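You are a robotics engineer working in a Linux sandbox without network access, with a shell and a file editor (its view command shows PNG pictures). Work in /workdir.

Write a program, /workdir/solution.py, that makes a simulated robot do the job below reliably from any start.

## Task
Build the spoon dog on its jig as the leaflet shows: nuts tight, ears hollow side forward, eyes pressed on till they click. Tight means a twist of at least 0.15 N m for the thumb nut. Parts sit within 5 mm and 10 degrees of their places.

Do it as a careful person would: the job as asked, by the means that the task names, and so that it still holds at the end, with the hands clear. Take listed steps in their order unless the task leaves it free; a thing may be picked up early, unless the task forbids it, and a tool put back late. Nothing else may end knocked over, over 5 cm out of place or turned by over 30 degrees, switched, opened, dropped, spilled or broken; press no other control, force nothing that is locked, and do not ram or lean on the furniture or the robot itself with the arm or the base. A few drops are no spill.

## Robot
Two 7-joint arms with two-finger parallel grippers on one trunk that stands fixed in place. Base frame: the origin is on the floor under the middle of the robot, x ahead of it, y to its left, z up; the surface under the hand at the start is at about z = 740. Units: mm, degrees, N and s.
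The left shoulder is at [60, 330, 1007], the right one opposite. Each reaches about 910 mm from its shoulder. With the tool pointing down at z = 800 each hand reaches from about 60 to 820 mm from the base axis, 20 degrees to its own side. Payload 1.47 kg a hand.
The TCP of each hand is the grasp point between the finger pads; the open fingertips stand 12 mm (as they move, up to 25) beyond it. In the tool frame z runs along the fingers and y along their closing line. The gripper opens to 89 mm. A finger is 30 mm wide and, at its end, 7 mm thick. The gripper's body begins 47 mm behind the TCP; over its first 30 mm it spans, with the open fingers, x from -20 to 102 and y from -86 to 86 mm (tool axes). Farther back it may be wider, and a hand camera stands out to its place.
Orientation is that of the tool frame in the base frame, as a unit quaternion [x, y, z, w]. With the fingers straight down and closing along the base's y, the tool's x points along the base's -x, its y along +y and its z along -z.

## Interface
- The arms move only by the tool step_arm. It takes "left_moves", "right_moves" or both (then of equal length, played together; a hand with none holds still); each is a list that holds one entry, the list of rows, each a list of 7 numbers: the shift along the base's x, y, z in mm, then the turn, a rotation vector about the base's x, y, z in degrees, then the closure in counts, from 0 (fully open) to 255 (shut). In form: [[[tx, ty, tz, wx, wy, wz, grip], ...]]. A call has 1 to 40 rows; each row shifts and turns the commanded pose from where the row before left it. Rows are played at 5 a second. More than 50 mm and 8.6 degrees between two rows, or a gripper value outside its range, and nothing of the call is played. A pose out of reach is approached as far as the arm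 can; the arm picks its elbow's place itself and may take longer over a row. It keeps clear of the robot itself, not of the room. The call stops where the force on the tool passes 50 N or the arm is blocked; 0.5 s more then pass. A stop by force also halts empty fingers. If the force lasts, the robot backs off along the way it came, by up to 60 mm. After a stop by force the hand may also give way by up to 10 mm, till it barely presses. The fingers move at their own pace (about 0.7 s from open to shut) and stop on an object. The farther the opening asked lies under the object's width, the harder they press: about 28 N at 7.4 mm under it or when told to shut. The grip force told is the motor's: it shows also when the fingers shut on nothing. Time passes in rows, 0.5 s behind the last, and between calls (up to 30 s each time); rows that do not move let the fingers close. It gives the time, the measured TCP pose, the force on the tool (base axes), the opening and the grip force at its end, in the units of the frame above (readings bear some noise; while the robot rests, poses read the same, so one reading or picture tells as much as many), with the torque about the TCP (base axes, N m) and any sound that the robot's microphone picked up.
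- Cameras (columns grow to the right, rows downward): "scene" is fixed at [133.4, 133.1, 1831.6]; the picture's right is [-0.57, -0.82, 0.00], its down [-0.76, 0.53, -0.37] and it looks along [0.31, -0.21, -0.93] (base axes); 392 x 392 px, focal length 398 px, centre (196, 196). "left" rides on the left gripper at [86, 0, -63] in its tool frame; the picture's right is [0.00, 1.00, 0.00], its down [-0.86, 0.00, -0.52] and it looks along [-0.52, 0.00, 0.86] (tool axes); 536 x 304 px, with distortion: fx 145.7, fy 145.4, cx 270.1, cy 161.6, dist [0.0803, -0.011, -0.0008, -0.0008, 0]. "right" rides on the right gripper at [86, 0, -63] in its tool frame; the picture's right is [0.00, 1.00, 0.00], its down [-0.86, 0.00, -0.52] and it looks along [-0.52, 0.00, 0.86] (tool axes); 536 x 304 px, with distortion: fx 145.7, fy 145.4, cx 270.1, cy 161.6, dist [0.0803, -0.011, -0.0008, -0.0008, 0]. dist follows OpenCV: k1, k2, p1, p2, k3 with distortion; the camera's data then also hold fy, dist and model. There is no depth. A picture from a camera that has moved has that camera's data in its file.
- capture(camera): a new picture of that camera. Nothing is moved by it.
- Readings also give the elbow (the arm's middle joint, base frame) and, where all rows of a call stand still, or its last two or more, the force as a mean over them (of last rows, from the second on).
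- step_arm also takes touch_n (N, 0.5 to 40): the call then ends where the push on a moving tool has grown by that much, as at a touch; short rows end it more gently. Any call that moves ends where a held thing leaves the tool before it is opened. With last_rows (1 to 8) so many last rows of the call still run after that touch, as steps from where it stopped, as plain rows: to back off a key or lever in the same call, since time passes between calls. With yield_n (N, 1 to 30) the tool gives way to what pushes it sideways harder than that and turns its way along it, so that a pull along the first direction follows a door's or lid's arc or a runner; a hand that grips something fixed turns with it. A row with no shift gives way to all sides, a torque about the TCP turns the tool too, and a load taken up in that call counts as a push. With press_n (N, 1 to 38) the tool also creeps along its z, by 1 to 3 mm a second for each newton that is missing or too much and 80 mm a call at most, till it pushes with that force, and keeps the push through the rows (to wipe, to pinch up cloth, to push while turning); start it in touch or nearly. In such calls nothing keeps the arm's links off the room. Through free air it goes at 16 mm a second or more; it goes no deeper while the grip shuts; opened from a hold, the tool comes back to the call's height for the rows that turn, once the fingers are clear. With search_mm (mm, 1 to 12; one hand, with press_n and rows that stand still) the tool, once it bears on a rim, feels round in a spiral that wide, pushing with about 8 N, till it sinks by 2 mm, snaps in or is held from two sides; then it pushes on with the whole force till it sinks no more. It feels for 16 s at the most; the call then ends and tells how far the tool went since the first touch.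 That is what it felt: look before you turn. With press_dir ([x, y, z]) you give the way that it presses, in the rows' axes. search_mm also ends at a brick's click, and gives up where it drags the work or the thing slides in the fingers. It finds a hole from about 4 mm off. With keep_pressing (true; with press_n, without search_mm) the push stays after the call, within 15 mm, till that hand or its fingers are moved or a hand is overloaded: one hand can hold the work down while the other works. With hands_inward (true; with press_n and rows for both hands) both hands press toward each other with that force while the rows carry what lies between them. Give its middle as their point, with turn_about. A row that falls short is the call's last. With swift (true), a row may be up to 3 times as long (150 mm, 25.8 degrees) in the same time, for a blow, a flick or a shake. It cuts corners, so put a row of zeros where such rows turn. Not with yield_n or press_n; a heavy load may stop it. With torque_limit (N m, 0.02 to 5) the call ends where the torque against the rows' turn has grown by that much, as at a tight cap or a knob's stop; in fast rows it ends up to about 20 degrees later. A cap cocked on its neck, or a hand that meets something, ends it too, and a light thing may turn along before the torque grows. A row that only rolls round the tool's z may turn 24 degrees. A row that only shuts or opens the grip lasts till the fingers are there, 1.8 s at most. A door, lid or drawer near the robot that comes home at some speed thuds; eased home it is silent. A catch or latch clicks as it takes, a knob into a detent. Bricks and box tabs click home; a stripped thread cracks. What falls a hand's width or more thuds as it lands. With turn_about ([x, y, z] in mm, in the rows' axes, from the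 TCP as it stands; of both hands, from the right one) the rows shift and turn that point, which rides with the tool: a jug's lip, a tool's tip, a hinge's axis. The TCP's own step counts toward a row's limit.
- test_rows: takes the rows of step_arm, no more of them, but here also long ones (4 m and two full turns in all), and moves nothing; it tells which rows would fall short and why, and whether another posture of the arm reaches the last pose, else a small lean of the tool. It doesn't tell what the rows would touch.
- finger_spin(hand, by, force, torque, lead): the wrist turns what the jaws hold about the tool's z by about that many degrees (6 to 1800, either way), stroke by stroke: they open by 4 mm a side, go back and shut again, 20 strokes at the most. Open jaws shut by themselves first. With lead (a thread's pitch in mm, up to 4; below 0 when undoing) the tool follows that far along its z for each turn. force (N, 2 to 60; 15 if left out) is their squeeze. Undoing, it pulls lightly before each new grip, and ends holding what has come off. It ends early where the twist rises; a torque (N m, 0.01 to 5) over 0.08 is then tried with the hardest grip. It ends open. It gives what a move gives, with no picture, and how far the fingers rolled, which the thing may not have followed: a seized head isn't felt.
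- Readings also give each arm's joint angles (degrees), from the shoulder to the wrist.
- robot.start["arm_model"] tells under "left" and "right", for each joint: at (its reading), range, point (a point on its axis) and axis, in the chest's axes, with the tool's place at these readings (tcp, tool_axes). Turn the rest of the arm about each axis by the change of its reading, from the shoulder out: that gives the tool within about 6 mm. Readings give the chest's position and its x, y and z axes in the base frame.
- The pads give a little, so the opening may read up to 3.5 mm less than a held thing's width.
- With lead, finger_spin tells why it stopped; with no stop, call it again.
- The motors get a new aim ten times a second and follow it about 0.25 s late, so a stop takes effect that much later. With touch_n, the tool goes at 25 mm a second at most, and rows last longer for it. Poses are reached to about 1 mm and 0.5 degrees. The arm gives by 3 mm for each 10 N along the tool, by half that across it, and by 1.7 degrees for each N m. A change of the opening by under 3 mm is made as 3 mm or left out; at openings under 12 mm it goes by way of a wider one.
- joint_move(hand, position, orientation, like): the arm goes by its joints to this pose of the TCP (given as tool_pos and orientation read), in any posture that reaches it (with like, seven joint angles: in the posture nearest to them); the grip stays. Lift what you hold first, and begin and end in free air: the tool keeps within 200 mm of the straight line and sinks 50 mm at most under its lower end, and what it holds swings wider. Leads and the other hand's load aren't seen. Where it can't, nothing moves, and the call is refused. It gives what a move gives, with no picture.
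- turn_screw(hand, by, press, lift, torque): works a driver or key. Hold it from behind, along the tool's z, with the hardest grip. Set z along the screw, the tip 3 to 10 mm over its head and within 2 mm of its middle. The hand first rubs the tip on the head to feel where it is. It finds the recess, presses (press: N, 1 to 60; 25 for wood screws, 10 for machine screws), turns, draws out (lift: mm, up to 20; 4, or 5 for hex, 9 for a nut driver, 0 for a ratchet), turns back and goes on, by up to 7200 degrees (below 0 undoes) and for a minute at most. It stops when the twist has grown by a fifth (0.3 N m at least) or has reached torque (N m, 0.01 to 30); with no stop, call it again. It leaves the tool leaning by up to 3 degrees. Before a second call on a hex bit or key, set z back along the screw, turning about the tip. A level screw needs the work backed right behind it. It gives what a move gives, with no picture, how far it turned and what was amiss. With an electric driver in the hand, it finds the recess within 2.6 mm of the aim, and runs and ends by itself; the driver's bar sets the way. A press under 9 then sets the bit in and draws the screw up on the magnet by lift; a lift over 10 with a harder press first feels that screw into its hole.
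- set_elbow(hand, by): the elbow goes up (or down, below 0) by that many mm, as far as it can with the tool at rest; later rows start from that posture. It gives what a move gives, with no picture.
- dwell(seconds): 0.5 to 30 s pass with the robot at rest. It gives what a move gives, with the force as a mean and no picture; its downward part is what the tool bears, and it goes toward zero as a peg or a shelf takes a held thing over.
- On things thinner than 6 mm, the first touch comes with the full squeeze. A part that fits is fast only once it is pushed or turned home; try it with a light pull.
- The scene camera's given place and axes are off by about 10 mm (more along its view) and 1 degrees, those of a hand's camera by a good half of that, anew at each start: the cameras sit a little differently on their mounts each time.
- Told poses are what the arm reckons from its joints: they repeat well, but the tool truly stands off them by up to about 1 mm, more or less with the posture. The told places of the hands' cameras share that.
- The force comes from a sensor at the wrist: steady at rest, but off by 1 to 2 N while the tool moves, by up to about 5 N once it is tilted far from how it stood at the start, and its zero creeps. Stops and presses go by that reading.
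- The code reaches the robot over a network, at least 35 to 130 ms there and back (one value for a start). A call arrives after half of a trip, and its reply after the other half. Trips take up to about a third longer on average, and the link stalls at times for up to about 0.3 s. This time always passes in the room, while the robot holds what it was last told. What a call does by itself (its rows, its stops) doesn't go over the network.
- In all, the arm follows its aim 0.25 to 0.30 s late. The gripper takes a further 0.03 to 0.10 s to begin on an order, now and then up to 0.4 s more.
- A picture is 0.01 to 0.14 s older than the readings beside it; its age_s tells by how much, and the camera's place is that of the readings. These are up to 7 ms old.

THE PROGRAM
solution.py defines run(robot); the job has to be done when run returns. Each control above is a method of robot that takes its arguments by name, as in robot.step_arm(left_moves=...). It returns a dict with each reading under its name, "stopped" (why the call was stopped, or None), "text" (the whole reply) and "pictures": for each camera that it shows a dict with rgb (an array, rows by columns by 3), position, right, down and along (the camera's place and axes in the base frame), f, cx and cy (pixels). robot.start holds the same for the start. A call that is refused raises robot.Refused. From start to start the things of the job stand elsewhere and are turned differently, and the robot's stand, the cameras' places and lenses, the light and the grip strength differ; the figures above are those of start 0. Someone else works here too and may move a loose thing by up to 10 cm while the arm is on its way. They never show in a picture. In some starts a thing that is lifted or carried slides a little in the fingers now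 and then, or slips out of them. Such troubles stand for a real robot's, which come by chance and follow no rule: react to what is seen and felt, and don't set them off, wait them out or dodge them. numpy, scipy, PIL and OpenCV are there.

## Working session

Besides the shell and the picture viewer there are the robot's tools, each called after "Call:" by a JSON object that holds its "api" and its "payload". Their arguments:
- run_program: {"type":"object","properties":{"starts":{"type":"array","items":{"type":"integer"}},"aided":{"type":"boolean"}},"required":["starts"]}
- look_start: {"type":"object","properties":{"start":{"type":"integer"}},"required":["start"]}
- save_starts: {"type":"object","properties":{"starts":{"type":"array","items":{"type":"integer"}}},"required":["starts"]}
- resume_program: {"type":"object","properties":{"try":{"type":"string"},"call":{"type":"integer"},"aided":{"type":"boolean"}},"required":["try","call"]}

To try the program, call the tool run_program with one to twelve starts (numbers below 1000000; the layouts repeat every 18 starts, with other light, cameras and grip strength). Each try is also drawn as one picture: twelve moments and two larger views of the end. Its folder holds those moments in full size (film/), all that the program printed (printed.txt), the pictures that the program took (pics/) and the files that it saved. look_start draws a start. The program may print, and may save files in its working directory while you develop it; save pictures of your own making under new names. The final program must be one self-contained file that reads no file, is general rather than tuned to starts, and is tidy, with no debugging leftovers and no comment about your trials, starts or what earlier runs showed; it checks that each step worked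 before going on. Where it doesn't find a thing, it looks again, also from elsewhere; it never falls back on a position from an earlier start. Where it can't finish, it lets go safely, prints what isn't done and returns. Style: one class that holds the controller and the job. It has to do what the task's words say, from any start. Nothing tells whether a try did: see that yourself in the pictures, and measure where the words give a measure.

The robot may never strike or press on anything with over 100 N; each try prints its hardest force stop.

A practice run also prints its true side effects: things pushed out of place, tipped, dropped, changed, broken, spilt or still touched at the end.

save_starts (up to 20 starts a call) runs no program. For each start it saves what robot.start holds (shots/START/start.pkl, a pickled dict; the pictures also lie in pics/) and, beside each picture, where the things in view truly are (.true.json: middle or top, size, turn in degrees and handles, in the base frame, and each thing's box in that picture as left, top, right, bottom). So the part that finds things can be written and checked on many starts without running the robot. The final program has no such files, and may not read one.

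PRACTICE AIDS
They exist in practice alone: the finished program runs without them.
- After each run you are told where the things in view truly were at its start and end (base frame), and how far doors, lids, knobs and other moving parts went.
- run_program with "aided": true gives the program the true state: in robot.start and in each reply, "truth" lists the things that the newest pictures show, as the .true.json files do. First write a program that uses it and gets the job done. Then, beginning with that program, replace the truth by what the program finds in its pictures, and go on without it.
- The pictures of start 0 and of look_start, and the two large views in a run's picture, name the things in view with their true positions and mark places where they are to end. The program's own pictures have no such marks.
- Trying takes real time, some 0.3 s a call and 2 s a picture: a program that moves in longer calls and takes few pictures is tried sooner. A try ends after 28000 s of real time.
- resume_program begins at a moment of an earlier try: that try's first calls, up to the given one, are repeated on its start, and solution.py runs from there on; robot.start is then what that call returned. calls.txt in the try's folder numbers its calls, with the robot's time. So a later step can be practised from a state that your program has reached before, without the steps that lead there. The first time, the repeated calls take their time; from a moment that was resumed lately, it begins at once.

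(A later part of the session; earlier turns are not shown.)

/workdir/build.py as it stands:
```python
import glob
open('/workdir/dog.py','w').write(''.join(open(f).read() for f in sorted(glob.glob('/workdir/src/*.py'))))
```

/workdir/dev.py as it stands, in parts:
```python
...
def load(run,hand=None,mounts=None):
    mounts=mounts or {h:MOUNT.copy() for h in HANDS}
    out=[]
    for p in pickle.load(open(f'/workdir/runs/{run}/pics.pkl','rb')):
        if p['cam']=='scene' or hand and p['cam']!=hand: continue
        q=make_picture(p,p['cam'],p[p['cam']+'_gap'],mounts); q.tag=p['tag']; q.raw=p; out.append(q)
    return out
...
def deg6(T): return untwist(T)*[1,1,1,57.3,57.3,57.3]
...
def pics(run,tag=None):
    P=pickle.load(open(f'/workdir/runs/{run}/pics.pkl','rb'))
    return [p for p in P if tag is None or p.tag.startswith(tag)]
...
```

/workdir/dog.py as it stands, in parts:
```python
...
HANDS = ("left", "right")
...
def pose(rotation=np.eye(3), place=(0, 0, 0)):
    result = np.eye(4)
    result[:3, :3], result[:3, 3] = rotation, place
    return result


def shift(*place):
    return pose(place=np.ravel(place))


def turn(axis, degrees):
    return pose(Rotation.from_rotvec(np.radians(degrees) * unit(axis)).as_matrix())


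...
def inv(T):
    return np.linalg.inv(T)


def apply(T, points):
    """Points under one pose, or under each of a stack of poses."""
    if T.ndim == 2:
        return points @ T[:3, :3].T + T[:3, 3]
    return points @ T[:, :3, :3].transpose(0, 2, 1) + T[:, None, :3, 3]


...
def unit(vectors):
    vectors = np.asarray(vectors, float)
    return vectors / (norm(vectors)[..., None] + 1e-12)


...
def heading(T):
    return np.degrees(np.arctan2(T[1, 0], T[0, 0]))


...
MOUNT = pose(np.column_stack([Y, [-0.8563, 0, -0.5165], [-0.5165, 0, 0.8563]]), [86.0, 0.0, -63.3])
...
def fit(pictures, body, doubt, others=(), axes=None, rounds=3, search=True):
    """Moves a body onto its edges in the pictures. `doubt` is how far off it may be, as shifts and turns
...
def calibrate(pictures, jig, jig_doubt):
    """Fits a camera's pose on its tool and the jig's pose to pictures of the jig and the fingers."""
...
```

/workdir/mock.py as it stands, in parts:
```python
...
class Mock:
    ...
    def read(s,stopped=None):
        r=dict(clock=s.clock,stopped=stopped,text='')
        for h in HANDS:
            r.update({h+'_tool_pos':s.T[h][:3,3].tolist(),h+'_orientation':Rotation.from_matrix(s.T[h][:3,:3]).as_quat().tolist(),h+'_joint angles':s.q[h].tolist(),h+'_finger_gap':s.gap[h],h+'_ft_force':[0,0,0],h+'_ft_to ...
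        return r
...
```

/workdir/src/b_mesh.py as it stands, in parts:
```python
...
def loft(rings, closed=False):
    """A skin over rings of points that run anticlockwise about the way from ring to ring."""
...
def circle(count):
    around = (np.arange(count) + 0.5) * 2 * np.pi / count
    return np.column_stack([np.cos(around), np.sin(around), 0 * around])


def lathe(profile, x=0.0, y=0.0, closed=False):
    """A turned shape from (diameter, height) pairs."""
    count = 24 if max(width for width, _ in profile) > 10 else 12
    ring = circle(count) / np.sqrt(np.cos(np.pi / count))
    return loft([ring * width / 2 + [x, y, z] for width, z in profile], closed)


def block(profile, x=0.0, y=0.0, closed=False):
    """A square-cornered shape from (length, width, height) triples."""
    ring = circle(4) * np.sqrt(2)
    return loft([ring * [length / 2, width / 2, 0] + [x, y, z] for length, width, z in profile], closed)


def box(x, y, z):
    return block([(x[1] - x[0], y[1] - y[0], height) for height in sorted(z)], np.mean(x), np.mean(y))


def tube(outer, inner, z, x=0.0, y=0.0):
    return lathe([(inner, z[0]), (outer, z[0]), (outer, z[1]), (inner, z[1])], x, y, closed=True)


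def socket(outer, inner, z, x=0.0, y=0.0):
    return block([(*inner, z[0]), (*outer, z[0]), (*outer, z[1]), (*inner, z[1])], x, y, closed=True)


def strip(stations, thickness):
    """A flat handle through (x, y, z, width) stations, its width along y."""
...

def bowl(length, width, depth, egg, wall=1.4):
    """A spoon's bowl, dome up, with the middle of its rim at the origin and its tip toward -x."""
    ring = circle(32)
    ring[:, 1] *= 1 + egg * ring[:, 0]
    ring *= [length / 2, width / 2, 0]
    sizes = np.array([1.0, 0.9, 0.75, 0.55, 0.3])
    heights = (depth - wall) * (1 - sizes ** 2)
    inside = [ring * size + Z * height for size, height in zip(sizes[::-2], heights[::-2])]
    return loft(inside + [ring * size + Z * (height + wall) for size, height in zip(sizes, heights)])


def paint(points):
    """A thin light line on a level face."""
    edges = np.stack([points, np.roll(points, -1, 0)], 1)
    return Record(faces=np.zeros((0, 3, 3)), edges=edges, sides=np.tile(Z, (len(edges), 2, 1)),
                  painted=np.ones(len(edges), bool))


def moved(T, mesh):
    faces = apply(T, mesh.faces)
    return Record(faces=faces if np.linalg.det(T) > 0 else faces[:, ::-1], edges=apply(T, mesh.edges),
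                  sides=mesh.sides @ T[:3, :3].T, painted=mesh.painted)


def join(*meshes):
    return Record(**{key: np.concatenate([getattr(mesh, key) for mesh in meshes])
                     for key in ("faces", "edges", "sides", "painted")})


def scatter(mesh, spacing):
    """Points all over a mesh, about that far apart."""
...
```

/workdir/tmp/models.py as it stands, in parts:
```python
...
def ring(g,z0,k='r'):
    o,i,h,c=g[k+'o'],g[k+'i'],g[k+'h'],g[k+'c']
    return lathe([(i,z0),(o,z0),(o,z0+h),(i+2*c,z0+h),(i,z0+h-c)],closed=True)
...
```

View /workdir/tmp/a.png

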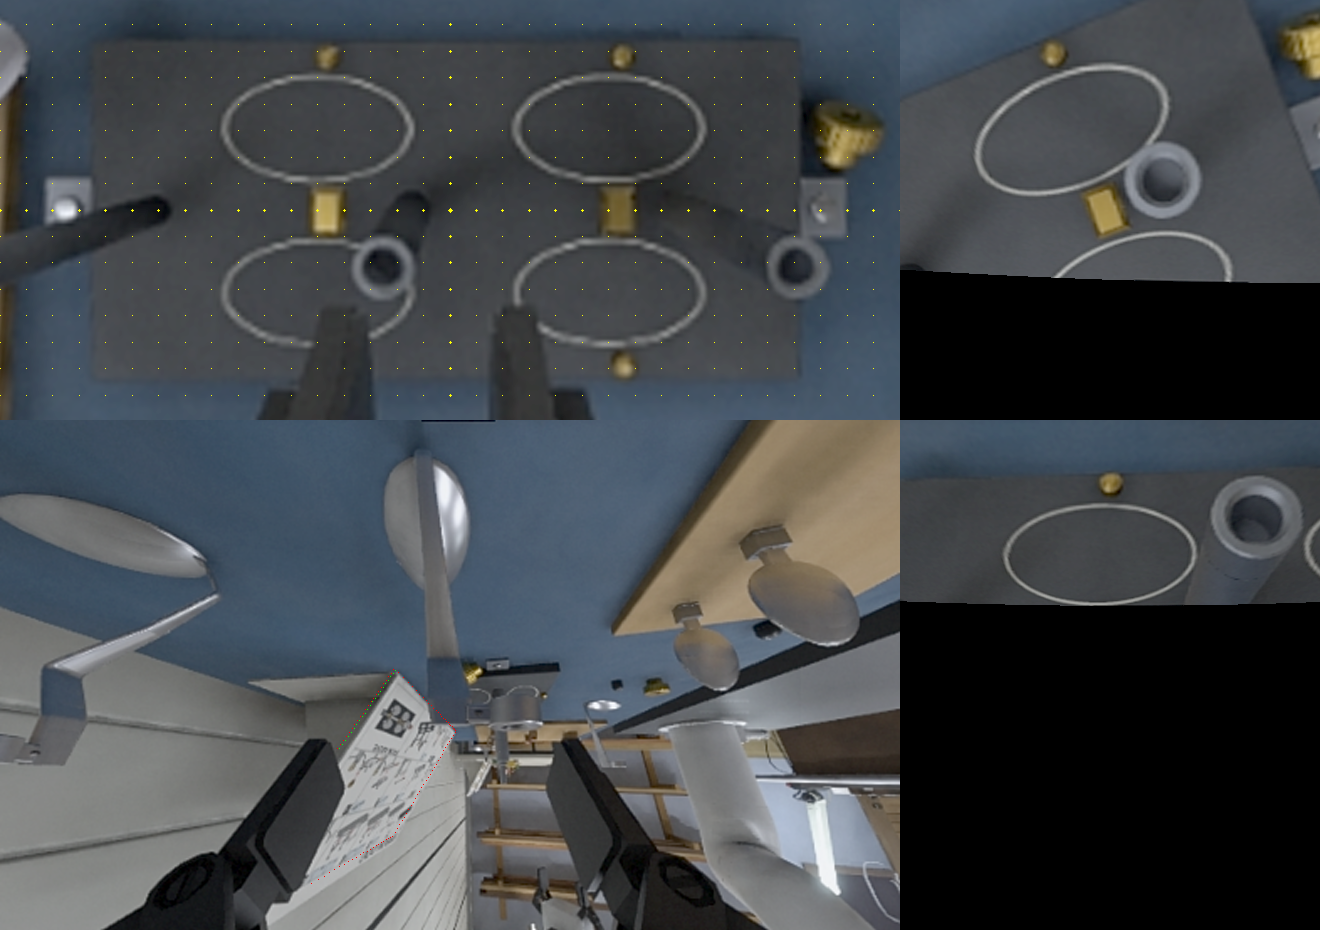

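```bash
cd /workdir && cat > src/d_models.py <<'E'


# ---------------------------------------------------------------- the things

TABLE = 740.0
PLATE = ((-121.3, 147.4), (-64.6, 64.6))
FOOT_MARKS = [(x, y) for x in (-35.2, 75.0) for y in (-31.0, 31.0)]
SHOULDER, HIP, NECK = 0.0, 100.0, -54.0
POST_TOP = 87.6
SPINS = [turn(Z, degrees) for degrees in range(0, 360, 15)]


def make_kind(name, mesh, spacing=2.5, slab=None, grips=(), likes=(np.eye(4),), colour="steel"):
    """What all things of one shape share. A slab is the extent of a level top that things may stand on;
    `likes` are the poses in which the shape looks the same."""
    points = scatter(mesh, spacing)
    middle = (points.min(0) + points.max(0)) / 2
    radius = np.sqrt(((points - middle) ** 2).sum(1).mean())
    return Record(name=name, mesh=mesh, points=points[points[:, 2] > 1] if slab else points, middle=middle,
                  radius=radius, slab=slab, grips=grips, likes=np.array(likes), colour=colour)


def make_thing(kind, T):
    return Record(**vars(kind), kind=kind, pose=T.copy(), placed=False)


def middle_of(thing):
    return apply(thing.pose, thing.middle)


def grip(start, end, closing, width, cost=0.0):
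    """A line midway between two faces that the pads can close on."""
    return Record(line=np.linspace(start, end, 9), closing=unit(closing), width=width, cost=cost)


def chamfered_ring(outer, inner, z, chamfer=0.7):
    return lathe([(inner, z[0]), (outer, z[0]), (outer, z[1]), (inner + 2 * chamfer, z[1]), (inner, z[1] - chamfer)],
                 closed=True)


def chamfered_socket(outer, inner, z, x=0.0, y=0.0, chamfer=0.8):
    mouth = np.add(inner, 2 * chamfer)
    return block([(*inner, z[0]), (*outer, z[0]), (*outer, z[1]), (*mouth, z[1]), (*inner, z[1] - chamfer)], x, y, True)


def jig_kind():
    marks = [paint(circle(48) * [35.1, 19.6, 0] + [x, y, 0]) for x, y in FOOT_MARKS]
    posts = [tube(14.9, 9.0, (0, POST_TOP), x) for x in (SHOULDER, HIP)] + [lathe([(11.8, 0), (11.8, 118.0)], -97.0)]
    guides = [lathe([(9, 0), (9, 3), (3, 7)], x, y) for x in (-31, 79) for y in (-58, 58)]
    guides += [block([(12, 18, 0), (12, 18, 3), (8, 13, 7)], x) for x in (-31, 79)]
    tabs = [box(ends, (-11, 11), (-12, -8)) for ends in ((-139, -121.3), (147.4, 165))]
    return make_kind("jig", join(box(*PLATE, (-12, 0)), *marks, *posts, *guides, *tabs), 3.0, PLATE)


def leaflet_kind():
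    side = np.array([[-2, 0, 0], [158, 0, 256], [200, 0, 0]])
    return make_kind("leaflet", loft([side - 211 * Y, side + 211 * Y]), 9.0)


def spoon_board_kind():
    top = ((-137.0, 137.0), (-140.0, 140.0))
    rests = [box((63, 75), (-6, 6), (0, 16)), box((1.5, 10.5), (-12, 12), (0, 16)), box((0, 44), (-101, -89), (0, 20)),
             tube(15, 8, (0, 12), -1, 95), tube(15, 8, (0, 12), 99, 95), lathe([(10, 0), (10, 45)], -96, 95)]
    return make_kind("spoon board", join(box(*top, (-10, 0)), *rests), 3.0, top, colour="wood")


def fittings_board_kind():
    top = ((-130.0, 130.0), (-60.0, 60.0))
    rests = [socket((6, 9.5), (4, 7.5), (0, 11), x, 30) for x in (-100, -50, 0)]
    rests += [box((x - 2.5, x + 2.5), (19, 41), (0, 6)) for x in (60, 105)]
    return make_kind("fittings board", join(box(*top, (-10, 0)), *rests), 2.5, top, colour="wood")


def spine_kind():
    neck = [(-47.6, 0, 36.6, 6.5), (-40.8, 0, 31.1, 4.3), (-35.5, 0, 17.3, 4.1), (-32.1, 0, 12.3, 4.0),
            (-24.2, 0, 5.7, 3.9), (-17.3, 0, 3.1, 4.4), (-5.9, 0, 3.0, 5.6)]
    back = [(6, 0, 2.7, 6.5), (28, 0, 1.4, 7.6), (50, 0, 0.9, 8.8), (73, 0, 1.5, 10.8), (95, 0, 2.9, 12.7),
            (128.2, 0, 3.2, 10.1)]
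    stud = [(6.4, -9.9), (7.9, -9.1), (7.9, 0), (18, 0), (18, 6), (5.8, 6), (5.8, 25.3), (5.6, 36), (3.6, 37)]
    mesh = join(moved(shift(-95.3, 0, 42) @ turn(X, 180), bowl(70.8, 41.0, 11.4)), strip(neck, 2.6), strip(back, 2.4),
                lathe(stud, SHOULDER), lathe(stud, HIP), lathe([(17, 36), (17, 42)], NECK),
                block([(6.1, 6.1, 42), (6.1, 6.1, 56.7)], NECK), lathe([(5.6, 56.7), (5.6, 66.2), (3.6, 67.2)], NECK),
                chamfered_socket((6.5, 10.1), (3.7, 8.2), (5, 17.7), 122.0))
    grips = [grip((x - 12, 0, 1.2), (x + 12, 0, 1.2), way, width, abs(x - 50) / 40)
             for x, across in ((28, 7.6), (50, 8.8), (72, 10.8)) for way, width in ((Y, across), (Z, 2.8))]
    grips += [grip((x, 0, 8), (x, 0, 24), way, 5.8, cost) for x, cost in ((SHOULDER, 2.0), (HIP, 4.0)) for way in (X, Y)]
    grips += [grip((NECK, 0, 44), (NECK, 0, 56), way, 6.1, 2.5) for way in (X, Y)]
    grips += [grip((-96, 0, 41.5), (-82, 0, 41.5), Y, 41.0, 4.0)]
    return make_kind("spine", mesh, grips=grips)


def leg_kind(hind, left):
    top = 110.0 if left else 102.0
    if hind:
        stem = [(10, 30.8, 1.8, 5.3), (23.3, 28.3, 22.8, 4.4), (7.6, 25.2, 50.5, 6.8), (-9.9, 22.5, 73.9, 11.4),
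                (-0.9, 20.5, 93.3, 13.5), (0.1, 19.6, top - 0.4, 11.3)]
    else:
        stem = [(-1.9, 30.6, 2.4, 6.0), (5.7, 29.6, 11.2, 3.7), (2.7, 25.4, 48.5, 6.3), (0, 20.7, 90.5, 13.4),
                (0.1, 19.7, top - 0.4, 10.9)]
    foot = -24.6 if hind else -35.0
    mesh = join(moved(shift(foot, 31, 0), bowl(69.6, 40.0, 10.0)), strip(stem, 2.0),
                chamfered_ring(15.7, 6.9, (top - 8, top)), box((-2, 2), (7.5, 14.8), (top - 6.7, top - 1.1)))
    side = np.array([1, -1 if left else 1, 1])
    grips = [grip((0, 0, top - 7.5), (0, 0, top - 0.5), turn(Z, degrees)[:3, 0], 15.7, abs(degrees) / 40)
             for degrees in (-20, 0, 20)]
    lower, upper = (np.array(stem[at][:3]) * side for at in ((1, 3) if hind else (2, 3)))
    for share in (0.35, 0.7):
        ends = [lower + (upper - lower) * (share + off) for off in (-0.15, 0.15)]
        grips.append(grip(*ends, np.cross(upper - lower, Y), 2.4, 2.5))
    grips.append(grip(side * (foot, 31, 1), side * (foot + 12, 31, 1), Y, 40.0, 4.0))
    name = f"{'left' if left else 'right'} {'hind' if hind else 'front'} leg"
    return make_kind(name, moved(np.diag([*side, 1.0]), mesh), grips=grips)


def spacer_kind():
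    mesh = lathe([(7.8, 0), (18.2, 0), (18.2, 6), (7.8, 6), (7, 5.5), (7, 0.5)], closed=True)
    likes = SPINS + [spin @ shift(0, 0, 6) @ turn(X, 180) for spin in SPINS]
    return make_kind("spacer", mesh, 1.5, grips=[grip((0, 0, 0.5), (0, 0, 5.5), X, 18.0)], likes=likes, colour="dark")


def nut_kind():
    mesh = lathe([(7, 0), (13.9, 0), (13.9, 9), (23.2, 9), (23.2, 17), (21.1, 18), (7, 18)], closed=True)
    grips = [grip((0, 0, 9.5), (0, 0, 17), X, 23.0), grip((0, 0, 0.5), (0, 0, 8.5), X, 14.0, 0.5)]
    return make_kind("nut", mesh, 1.8, grips=grips, likes=SPINS, colour="brass")


def tail_kind():
    stations = [(0, 0, 0, 6.0), (0.2, 0, 16, 6.0), (1.7, 0, 25.3, 4.2), (9.3, 0, 36.1, 5.3), (14.9, 0, 44.2, 7.1),
                (20.6, 0, 54.5, 11.4), (23.7, 0, 63.2, 13.6), (24.7, 0, 73.5, 13.7), (23.7, 0, 83.6, 6.1)]
    grips = [grip((24.2, 0, 65), (24.2, 0, 81), X, 2.6), grip((23.7, 0, 63), (24.7, 0, 74), Y, 13.7, 1.0),
             grip((0, 0, 4), (0, 0, 18), X, 2.2, 2.0), grip((7, 0, 33), (17, 0, 48), (0.82, 0, -0.57), 2.4, 2.0)]
    return make_kind("tail", strip(stations, 2.0), 1.8, grips=grips)


def tongue_kind():
    mesh = join(moved(shift(-96.7, 0, 3.7) @ turn(X, 180), bowl(35.6, 21.9, 5.0)),
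                chamfered_socket((12.7, 12.7), (6.8, 6.8), (0, 6.8)),
                strip([(-81, 0, 2.5, 4.8), (-45, 0, 1.9, 4.8), (-6, 0, 1.2, 5.4)], 1.8))
    grips = [grip((-5.5, 0, 2), (5.5, 0, 5), Y, 12.7)]
    grips += [grip((x - 10, 0, 1.8), (x + 10, 0, 1.8), way, width, cost)
              for x, cost in ((-25, 1.5), (-60, 3.0)) for way, width in ((Y, 5.0), (Z, 2.0))]
    return make_kind("tongue", mesh, 1.8, grips=grips, colour="copper")


EYE_PINS = [(-47.5, side * 8.4, 7.7) for side in (-1, 1)]
EAR_SOCKETS = [(-25.8, side * 15.3, 16.2) for side in (-1, 1)]


def skull_kind():
    pins = [lathe([(7.9, 2), (7.9, z), (3.9, z), (3.9, 11.5), (2.5, 12.2)], x, y) for x, y, z in EYE_PINS]
    sockets = [chamfered_socket((6.2, 10.1), (3.8, 8.0), (-3.4, z), x, y, 0.9) for x, y, z in EAR_SOCKETS]
    mesh = join(moved(shift(-43.5, 0, -4.7), bowl(71.3, 42.6, 11.8)), *pins, *sockets,
                chamfered_socket((12.7, 12.7), (6.9, 6.9), (0, 8.1)), box((-17.5, -6.3), (-3.2, 3.2), (2.0, 4.4)),
                lathe([(5, -3), (9.6, -0.7), (9.6, 2.9), (3.9, 5.5)], -76.2))
    grips = [grip((-4, 0, 1.5), (5.5, 0, 6.5), Y, 12.7), grip((-52, 0, -4), (-36, 0, -4), Y, 42.6, 2.5)]
    return make_kind("skull", mesh, 2.0, grips=grips)


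def eye_kind():
    dome = [(11.6 * np.cos(rise), 7.2 + 5.9 * np.sin(rise)) for rise in np.radians([0, 20, 40, 60, 80])]
    return make_kind("eye", lathe([(11.5, 0), *dome]), 1.3, grips=[grip((0, 0, 1), (0, 0, 7.5), X, 11.6)], likes=SPINS,
                     colour="dark")


def ear_kind():
    mesh = join(moved(shift(-1.6, 0, 36.1) @ turn(Y, 90), bowl(41.8, 25.8, 7.2, wall=0.8)),
                box((-1.1, 1.1), (-3.1, 3.1), (0, 17.1)))
    grips = [grip((1.9, 0, 33), (1.9, 0, 43), X, 7.0), grip((-1.2, 0, 29), (-1.2, 0, 37), Y, 26.0, 2.0),
             grip((0, 0, 2), (0, 0, 13), X, 2.2, 3.0)]
    return make_kind("ear", mesh, 1.6, grips=grips)


JIG, LEAFLET, SPOON_BOARD, FITTINGS_BOARD = jig_kind(), leaflet_kind(), spoon_board_kind(), fittings_board_kind()
SPINE, SPACER, NUT, TAIL, TONGUE = spine_kind(), spacer_kind(), nut_kind(), tail_kind(), tongue_kind()
SKULL, EYE, EAR = skull_kind(), eye_kind(), ear_kind()
LEGS = {(hind, left): leg_kind(hind, left) for left in (False, True) for hind in (False, True)}

# Where the boards' rests hold their parts.
RESTS = [(SPOON_BOARD, TONGUE, shift(69, 0, 16) @ turn(Y, -0.5)), (SPOON_BOARD, SKULL, shift(64.7, -95, 23)),
         (FITTINGS_BOARD, TAIL, shift(-0.7, 30, 2.5) @ turn(Y, 6))]
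RESTS += [(FITTINGS_BOARD, EAR, shift(x - 0.4, 30, 2.3) @ turn(Y, 5.7)) for x in (-100, -50)]
RESTS += [(FITTINGS_BOARD, SPACER, shift(x, 30, 6.3)) for x in (60, 105)]
E
python3 - <<'E'
s=open('/workdir/src/b_mesh.py').read()
s=s.replace("def bowl(length, width, depth, egg, wall=1.4):","def bowl(length, width, depth, wall=1.0):").replace("1 + egg * ring[:, 0]","1 + 0.175 * ring[:, 0]")
open('/workdir/src/b_mesh.py','w').write(s)
E
python3 build.py; cat > tmp/t4.py <<'E'
import sys; sys.path.insert(0,'/workdir')
import time; t=time.time()
from dev import *
print(time.time()-t,[(k.name,len(k.points),len(k.mesh.faces)) for k in (JIG,LEAFLET,SPOON_BOARD,SPINE,LEGS[0,0],NUT,EYE,EAR,SKULL,TONGUE,TAIL)])
for s in (8,11,13):
    P=pics(f'011_start{s}'); J=dict(P[-1].world)['jig']
    for h in HANDS:
        own=[p for p in P[:14] if p.hand==h]; jig=make_thing(JIG,J)
        for p in own: p.slack=np.eye(4)
        sc=calibrate(own,jig,np.array([4,4,1.5,.1,.1,1])); print(s,h,round(sc,3),deg6(inv(MOUNT)@own[0].mounts[h]),jig.pose[:3,3],round(heading(jig.pose),2))
    if s!=11:
        x,poses=pickle.load(open('tmp/m_tongue.pkl','rb')); T=poses[s==8]; b=make_thing(SPOON_BOARD,shift(*T[:2,3],750)@turn(Z,heading(T))@shift(-69,0,0))
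        Q=[p for p in P if p.hand=='left' and (p.tag=='' or 'tongue' in p.tag or 'skull' in p.tag)]
        print(fit(Q,b,np.array([2,2,.5,.1,.1,1])),deg6(inv(b.pose)@T),deg6(inv(b.pose)@pickle.load(open('tmp/m_skull.pkl','rb'))[1][s==8]),b.pose[2,3])
    if s!=13:
        x,poses=pickle.load(open('tmp/m_ear.pkl','rb')); T=poses[s==8]; b=make_thing(FITTINGS_BOARD,shift(*T[:2,3],750)@turn(Z,heading(T))@shift(100.4,-30,0))
        Q=[p for p in P if p.hand=='right' and (p.tag=='' or 'ear' in p.tag or 'tail' in p.tag)]
        print(fit(Q,b,np.array([2,2,.5,.1,.1,1])),b.pose[2,3])
        for B_,k,T in RESTS[2:]:
            t=make_thing(k,b.pose@T); print(k.name,round(fit(Q,t,np.array([1,1,1,2,2,2.])),2),deg6(inv(b.pose@T)@t.pose))
E
python3 tmp/t4.py
```

```text
0.6601629257202148 [('jig', 2131, 864), ('leaflet', 4695, 12), ('spoon board', 946, 496), ('spine', 2083, 1704), ('right front leg', 1112, 808), ('nut', 705, 336), ('eye', 381, 288), ('ear', 795, 528), ('skull', 1971, 984), ('tongue', 912, 576), ('tail', 612, 72)]
8 left 0.728 [-0.64 -0.82 -3.85  0.41  0.17  0.36] [570.24 152.95 751.17] -90.02
8 right 0.726 [-0.21  3.93 -3.27  0.27  0.2   0.28] [571.03 152.5  752.12] -89.83
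0.5234844452102294 [70.25 -0.55 16.72  0.   -0.39 -0.16] [ 65.82 -95.49  23.84  -0.03   0.18  -0.12] 748.9240534732903
0.5613321735716128 749.5543580360694
tail 0.61 [-0.39  0.29  0.52 -0.08 -0.21 -0.33]
ear 0.54 [ 0.08  0.35  0.48 -0.59 -0.12  0.15]
ear 0.47 [-0.21  0.55  0.26 -0.19 -0.27  0.39]
spacer 0.66 [-0.6  -0.04  1.01  0.44 -1.3   1.09]
spacer 0.64 [-0.99 -0.1   0.8   0.46 -2.07 -0.34]
11 left 0.673 [ 2.05 -3.38 -0.84 -0.16  0.33  0.62] [469.18 103.75 751.29] -90.0
11 right 0.727 [ 4.25  5.15  4.39  0.27 -0.34  0.02] [468.54 103.42 751.71] -90.0
0.5774157939172639 749.4325980030651
tail 0.56 [-1.32  0.59  0.62 -0.55  0.47 -0.09]
ear 0.57 [ 0.26  0.63  0.36 -0.56 -0.3  -0.1 ]
ear 0.52 [-0.34  0.71  0.3  -0.31 -0.2  -0.21]
spacer 0.62 [-0.85  0.47  1.19 -0.64 -0.27  0.03]
spacer 0.6 [-1.32  0.45  1.42 -0.61 -0.77 -0.64]
13 left 0.677 [ 4.95 -0.59 18.7   0.26 -0.71  0.04] [470.12   2.89 751.47] -89.94
13 right 0.674 [ 4.5   7.07 -4.08  0.02  0.07 -0.21] [470.02   4.97 751.61] -89.82
0.4739679375887127 [70.5  -0.78 16.91 -0.05 -0.43 -0.08] [ 65.97 -95.63  23.66  -0.05   0.19  -0.11] 749.0369489974753
```

```bash
cd /workdir; ls; wc -l src/*.py *.py
```

```text
__pycache__
bak
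build.py
dev.py
dog.py
harness.py
kin.py
lib.py
mock.py
pics
runs
shots
solution.py
src
start0
tmp
    75 src/a_head.py
   103 src/b_mesh.py
   183 src/c_hand.py
   182 src/d_models.py
   293 src/e_fit.py
    97 src/f_find.py
   267 src/h_robot.py
     2 build.py
    98 dev.py
  1200 dog.py
    25 harness.py
    35 kin.py
    55 lib.py
    87 mock.py
    41 solution.py
  2743 total
```

```bash
cd /workdir; cat src/a_head.py src/b_mesh.py src/c_hand.py
```

```text
"""Builds the spoon dog on its jig with both arms.

Parts are found and measured by fitting the edges of their models to the hand cameras' pictures.
Lengths are in mm and poses are 4 x 4 matrices. The dog's axes, which all part models share, have
x toward the tail, y to the dog's right and z up.
"""
import functools
import itertools
from types import SimpleNamespace as Record

import cv2
import numpy as np
from scipy.spatial import ConvexHull, cKDTree
from scipy.spatial.transform import Rotation, Slerp

HANDS = ("left", "right")
X, Y, Z = np.eye(3)


# ---------------------------------------------------------------- poses

def pose(rotation=np.eye(3), place=(0, 0, 0)):
    result = np.eye(4)
    result[:3, :3], result[:3, 3] = rotation, place
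    return result


def shift(*place):
    return pose(place=np.ravel(place))


def turn(axis, degrees):
    return pose(Rotation.from_rotvec(np.radians(degrees) * unit(axis)).as_matrix())


def twist(step):
    """The pose of a shift and a rotation vector (radians)."""
    return pose(Rotation.from_rotvec(step[3:]).as_matrix(), step[:3])


def untwist(T):
    return np.concatenate([T[:3, 3], Rotation.from_matrix(T[:3, :3]).as_rotvec()])


def inv(T):
    return np.linalg.inv(T)


def apply(T, points):
    """Points under one pose, or under each of a stack of poses."""
    if T.ndim == 2:
        return points @ T[:3, :3].T + T[:3, 3]
    return points @ T[:, :3, :3].transpose(0, 2, 1) + T[:, None, :3, 3]


def norm(vectors):
    return np.linalg.norm(vectors, axis=-1)


def unit(vectors):
    vectors = np.asarray(vectors, float)
    return vectors / (norm(vectors)[..., None] + 1e-12)


def angle(a, b):
    return np.degrees(np.arccos(np.clip((unit(a) * unit(b)).sum(-1), -1, 1)))


def turned(T):
    """How far a pose turns, in degrees."""
    return np.degrees(norm(untwist(T)[3:]))


def heading(T):
    return np.degrees(np.arctan2(T[1, 0], T[0, 0]))


# ---------------------------------------------------------------- meshes

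def loft(rings, closed=False):
    """A skin over rings of points that run anticlockwise about the way from ring to ring."""
    rings = np.asarray(rings, float)
    if closed:
        rings = np.concatenate([rings, rings[:1]])
    else:
        ends = np.repeat(rings[[0, -1]].mean(1, keepdims=True), rings.shape[1], 1)
        rings = np.concatenate([ends[:1], rings, ends[1:]])
    after = np.roll(rings, -1, 1)
    a, b, c, d = rings[:-1], after[:-1], after[1:], rings[1:]
    normal = unit(np.cross(c - a, d - b))
    first = 0 if closed else 1
    edges = [np.stack([a, b], 2)[first:], np.stack([a, d], 2)]
    sides = [np.stack([np.roll(normal, 1, 0), normal], 2)[first:], np.stack([np.roll(normal, 1, 1), normal], 2)]
    edges, sides = (np.concatenate([part.reshape(-1, 2, 3) for part in both]) for both in (edges, sides))
    real = (norm(sides).min(1) > 0.5) & (angle(sides[:, 0], sides[:, 1]) > 0.2)
    faces = np.concatenate([np.stack([a, b, c], 2), np.stack([a, c, d], 2)]).reshape(-1, 3, 3)
    faces = faces[norm(np.cross(faces[:, 1] - faces[:, 0], faces[:, 2] - faces[:, 0])) > 1e-6]
    return Record(faces=faces, edges=edges[real], sides=sides[real], painted=np.zeros(real.sum(), bool))


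def circle(count):
    around = (np.arange(count) + 0.5) * 2 * np.pi / count
    return np.column_stack([np.cos(around), np.sin(around), 0 * around])


def lathe(profile, x=0.0, y=0.0, closed=False):
    """A turned shape from (diameter, height) pairs."""
    count = 24 if max(width for width, _ in profile) > 10 else 12
    ring = circle(count) / np.sqrt(np.cos(np.pi / count))
    return loft([ring * width / 2 + [x, y, z] for width, z in profile], closed)


def block(profile, x=0.0, y=0.0, closed=False):
    """A square-cornered shape from (length, width, height) triples."""
    ring = circle(4) * np.sqrt(2)
    return loft([ring * [length / 2, width / 2, 0] + [x, y, z] for length, width, z in profile], closed)


def box(x, y, z):
    return block([(x[1] - x[0], y[1] - y[0], height) for height in sorted(z)], np.mean(x), np.mean(y))


def tube(outer, inner, z, x=0.0, y=0.0):
    return lathe([(inner, z[0]), (outer, z[0]), (outer, z[1]), (inner, z[1])], x, y, closed=True)


def socket(outer, inner, z, x=0.0, y=0.0):
    return block([(*inner, z[0]), (*outer, z[0]), (*outer, z[1]), (*inner, z[1])], x, y, closed=True)


def strip(stations, thickness):
    """A flat handle through (x, y, z, width) stations, its width along y."""
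    stations = np.asarray(stations, float)
    along = unit(np.gradient(stations[:, :3] * [1, 0, 1], axis=0))
    corners = circle(4) * np.sqrt(2) / 2
    return loft([point[:3] + corners[:, :1] * Y * point[3] + corners[:, 1:2] * np.cross(way, Y) * thickness
                 for point, way in zip(stations, along)])


def bowl(length, width, depth, wall=1.0):
    """A spoon's bowl, dome up, with the middle of its rim at the origin and its tip toward -x."""
    ring = circle(32)
    ring[:, 1] *= 1 + 0.175 * ring[:, 0]
    ring *= [length / 2, width / 2, 0]
    sizes = np.array([1.0, 0.9, 0.75, 0.55, 0.3])
    heights = (depth - wall) * (1 - sizes ** 2)
    inside = [ring * size + Z * height for size, height in zip(sizes[::-2], heights[::-2])]
    return loft(inside + [ring * size + Z * (height + wall) for size, height in zip(sizes, heights)])


def paint(points):
    """A thin light line on a level face."""
    edges = np.stack([points, np.roll(points, -1, 0)], 1)
    return Record(faces=np.zeros((0, 3, 3)), edges=edges, sides=np.tile(Z, (len(edges), 2, 1)),
                  painted=np.ones(len(edges), bool))


def moved(T, mesh):
    faces = apply(T, mesh.faces)
    return Record(faces=faces if np.linalg.det(T) > 0 else faces[:, ::-1], edges=apply(T, mesh.edges),
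                  sides=mesh.sides @ T[:3, :3].T, painted=mesh.painted)


def join(*meshes):
    return Record(**{key: np.concatenate([getattr(mesh, key) for mesh in meshes])
                     for key in ("faces", "edges", "sides", "painted")})


def scatter(mesh, spacing):
    """Points all over a mesh, about that far apart."""
    faces = mesh.faces
    area = norm(np.cross(faces[:, 1] - faces[:, 0], faces[:, 2] - faces[:, 0])) / 2
    chance = np.random.default_rng(0)
    count = int(5 * area.sum() / spacing ** 2) + 1
    picked = faces[chance.choice(len(faces), count, p=area / area.sum())]
    inner = (chance.dirichlet([0.6] * 3, count)[..., None] * picked).sum(1)
    points = np.concatenate([faces.reshape(-1, 3), inner])
    return points[np.unique(np.round(points / spacing), axis=0, return_index=True)[1]]


# ---------------------------------------------------------------- the hand

OPEN = 88.9
BOTH_FINGERS = (np.eye(4), turn(Z, 180))


def finger_tip(gap):
    """How far the fingertips stand beyond the TCP."""
    return np.sqrt(56.3 ** 2 - ((gap - 17) / 2) ** 2) - 31.6


def counts(gap):
    return float(np.clip(255 * (1 - gap / OPEN), 0, 255))


def finger_mesh(gap):
    tip, inner = finger_tip(gap) - 0.3, gap / 2
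    pad = block([(29.4, 7.2, tip - 40), (29.4, 7.2, tip - 1.5), (26.4, 7.2, tip)], 0, inner + 3.6)
    finger = join(pad, box((-7.6, 7.6), (inner + 1, inner + 13.6), (tip - 42, tip - 10)))
    return join(*(moved(side, finger) for side in BOTH_FINGERS))


@functools.lru_cache(maxsize=None)
def finger_screen(gap, pads=True):
    """The triangles with which a hand hides things from its camera."""
    tip, inner = finger_tip(gap), gap / 2
    finger = box((-16, 16), (inner - 2, inner + 24), (tip - 56, tip - 34))
    if pads:
        finger = join(finger, box((-15.7, 15.7), (inner - 0.5, inner + 8), (tip - 42, tip + 0.7)),
                      box((-8.6, 8.6), (inner + 1, inner + 14.6), (tip - 42, tip - 9)))
    return join(*(moved(side, finger) for side in BOTH_FINGERS)).faces


def hand_boxes(gap):
    """The low and high corners of boxes that hold the half of the hand at y > 0, with room to spare
    round all but the finger."""
    tip, inner = finger_tip(gap), gap / 2
    boxes = np.array([[-15, inner, tip - 42, 15, inner + 7.3, tip],
                      [-8, inner, tip - 42, 8, inner + 13.7, tip - 10],
                      [-18, -1, tip - 58, 18, inner + 25, tip - 39],
                      [-22, -1, -105, 22, min(inner + 54, 92), tip - 50],
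                      [-40, -1, -155, 40, 56, -43],
                      [30, -1, -122, 110, 21, -53],
                      [-57, -1, -127, 0, 30, -70],
                      [-52, -1, -265, 52, 52, -150]], np.float32)
    return boxes[:, :3], boxes[:, 3:]


def hand_distance(points, gap):
    """How far points in the tool's axes are from the hand; below zero inside it."""
    low, high = hand_boxes(gap)
    points = np.array(points, np.float32)
    points[:, 1] = np.abs(points[:, 1])
    nearest = np.full(len(points), np.inf, np.float32)
    for a, b in zip(low, high):
        out = np.maximum(a - points, points - b)
        over = np.maximum(out, 0)
        depth = np.maximum(np.maximum(out[:, 0], out[:, 1]), out[:, 2])
        nearest = np.minimum(nearest, np.sqrt(np.einsum("ij,ij->i", over, over)) + np.minimum(depth, 0))
    return nearest


def hand_clearance(tools, gap, points, most=25.0):
    """For each tool pose, how near the hand comes to any of the points."""
    clear = np.full(len(tools), most)
    if not len(points):
        return clear
    low, high = hand_boxes(gap)
    low, high = low.min(0) - most, high.max(0) + most
    low[1] = -high[1]
    points = points.astype(np.float32)
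    for group in np.array_split(np.arange(len(tools)), len(tools) * len(points) // 400000 + 1):
        local = apply(inv(tools[group]).astype(np.float32), points)
        inside = np.ones(local.shape[:2], bool)
        for axis in range(3):
            inside &= (local[..., axis] > low[axis]) & (local[..., axis] < high[axis])
        np.minimum.at(clear, group[np.nonzero(inside)[0]], hand_distance(local[inside], gap))
    return clear


@functools.lru_cache(maxsize=None)
def hand_points(gap):
    """Points along the edges of the hand's boxes."""
    points = []
    for number, (low, high) in enumerate(zip(*hand_boxes(gap))):
        steps = np.ceil((high - low) / (6 if number < 2 else 16)).astype(int)
        nodes = np.array(list(itertools.product(*(range(count + 1) for count in steps))))
        points.append(low + (high - low) * nodes[(nodes % steps == 0).sum(1) > 1] / steps)
    points = np.concatenate(points)
    return np.concatenate([points, points * [1, -1, 1]])


@functools.lru_cache(maxsize=None)
def hand_mesh(gap):
    low, high = hand_boxes(gap)
    half = join(*(box(*zip(a, b)) for a, b in zip(low, high)))
    return join(half, moved(np.diag([1.0, -1, 1, 1]), half))


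# ---------------------------------------------------------------- the arm

REST_POSTURE = np.array([-25.0, -30, 0, 125, 0, 85, 0])
LINK_BALLS = [(1, 3, 0.0, 85), (1, 3, 0.35, 80), (1, 3, 0.7, 85), (3, 5, 0.0, 100), (3, 5, 0.25, 85),
              (3, 5, 0.5, 85), (3, 5, 0.75, 90), (3, 5, 1.0, 90), (5, 6, 0.7, 70), (5, 6, 1.0, 55)]


def make_arm(model, chest):
    axis = unit(model["axis"])
    cross = np.cross(axis[:, None], np.eye(3)).transpose(0, 2, 1)
    rotation = Rotation.from_matrix(np.transpose(model["tool_axes"])).as_matrix()
    return Record(axis=axis, cross=cross, cross2=cross @ cross, point=np.add(model["point"], chest),
                  at=np.array(model["at"], float), limits=np.array(model["range"], float).T,
                  tool=pose(rotation, np.add(model["tcp"], chest)))


def forward(arm, joints):
    """The tool's pose and each joint's place and axis, for a stack of postures."""
    change = np.radians(joints - arm.at)[..., None, None]
    turns = np.eye(3) + np.sin(change) * arm.cross + (1 - np.cos(change)) * arm.cross2
    rotation, place = np.tile(np.eye(3), (len(joints), 1, 1)), 0.0
    points, axes = np.empty((2, len(joints), 7, 3))
    for number in range(7):
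        points[:, number], axes[:, number] = rotation @ arm.point[number] + place, rotation @ arm.axis[number]
        rotation = rotation @ turns[:, number]
        place = points[:, number] - rotation @ arm.point[number]
    tools = np.tile(np.eye(4), (len(joints), 1, 1))
    tools[:, :3, :3], tools[:, :3, 3] = rotation @ arm.tool[:3, :3], rotation @ arm.tool[:3, 3] + place
    return tools, points, axes


def inverse(arm, tools, seed=None, steps=24):
    """Elbow-up postures for a stack of tool poses, and how awkward each is (infinite out of reach)."""
    low, high = arm.limits.copy()
    low[3] = 32
    if seed is None:
        wrist = tools[:, :3, 3] - 250 * tools[:, :3, 2] - arm.point[0]
        seed = np.tile([0.0, 10, 0, 105, 0, 60, 0], (len(tools), 1))
        seed[:, 0] = np.degrees(np.arctan2(wrist[:, 1], wrist[:, 0])) * arm.axis[0, 2]
    joints = np.array(np.broadcast_to(seed, (len(tools), 7)))
    for step in range(steps + 1):
        now, points, axes = forward(arm, joints)
        off = Rotation.from_matrix(tools[:, :3, :3] @ now[:, :3, :3].transpose(0, 2, 1)).as_rotvec()
        miss = np.hstack([(tools[:, :3, 3] - now[:, :3, 3]) / 300, off])[..., None]
        if step == steps:
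            break
        gain = np.concatenate([np.cross(axes, now[:, None, :3, 3] - points) / 300, axes], 2)
        ease = -0.2 * ((2 * joints - low - high) / (high - low)) ** 9 - np.radians(joints) * [0, 0, 0.1, 0, 0.03, 0, 0]
        ease = ease[..., None] * (3 < step < steps - 5)
        firmness = gain.transpose(0, 2, 1) @ gain + 1e-3 * np.eye(6)
        change = (ease + gain @ np.linalg.solve(firmness, miss - gain.transpose(0, 2, 1) @ ease))[..., 0]
        roll = change[:, 6]
        change[:, :6] /= np.maximum(1, np.abs(change[:, :6]).max(1, keepdims=True) / 0.5)
        if step == 0:
            change[:, :6] *= np.abs(roll[:, None]) < 0.5
        joints += np.degrees(change)
        joints[:, 6] = (joints[:, 6] + 180) % 360 - 180
        joints = np.clip(joints, low + 1, high - 1)
    room = np.minimum(joints - low, high - joints).min(1)
    awkward = 2 * (np.maximum(0, 30 - room) / 22) ** 2 + (joints[:, 2] / 60) ** 2 + (joints[:, 4] / 110) ** 2
    return joints, np.where((norm(miss[..., 0]) < 0.004) & (room > 8), awkward, np.inf)


def link_balls(arm, joints):
    """The middles and radii of balls that hold the arm's links."""
    points = forward(arm, joints)[1]
    middles = [points[:, a] * (1 - share) + points[:, b] * share for a, b, share, _ in LINK_BALLS]
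    return np.stack(middles, 1), np.array([radius for *_, radius in LINK_BALLS])


def rows_along(tools, grip, stride, swing=8.0):
    """Rows for step_arm that lead through the poses in steps of at most that many mm and degrees."""
    tools = np.array(tools)
    turns = Rotation.from_matrix(tools[:, :3, :3])
    length = np.maximum(norm(np.diff(tools[:, :3, 3], axis=0)) / stride,
                        np.degrees((turns[1:] * turns[:-1].inv()).magnitude()) / swing)
    marks = np.concatenate([[0], np.cumsum(length + 1e-6)])
    stops = np.linspace(0, marks[-1], int(marks[-1]) + 2)
    places = np.column_stack([np.interp(stops, marks, tools[:, axis, 3]) for axis in range(3)])
    turns = Slerp(marks, turns)(stops)
    steps = np.hstack([np.diff(places, axis=0), (turns[1:] * turns[:-1].inv()).as_rotvec(degrees=True)])
    return [[*step, grip] for step in steps.tolist()]
```

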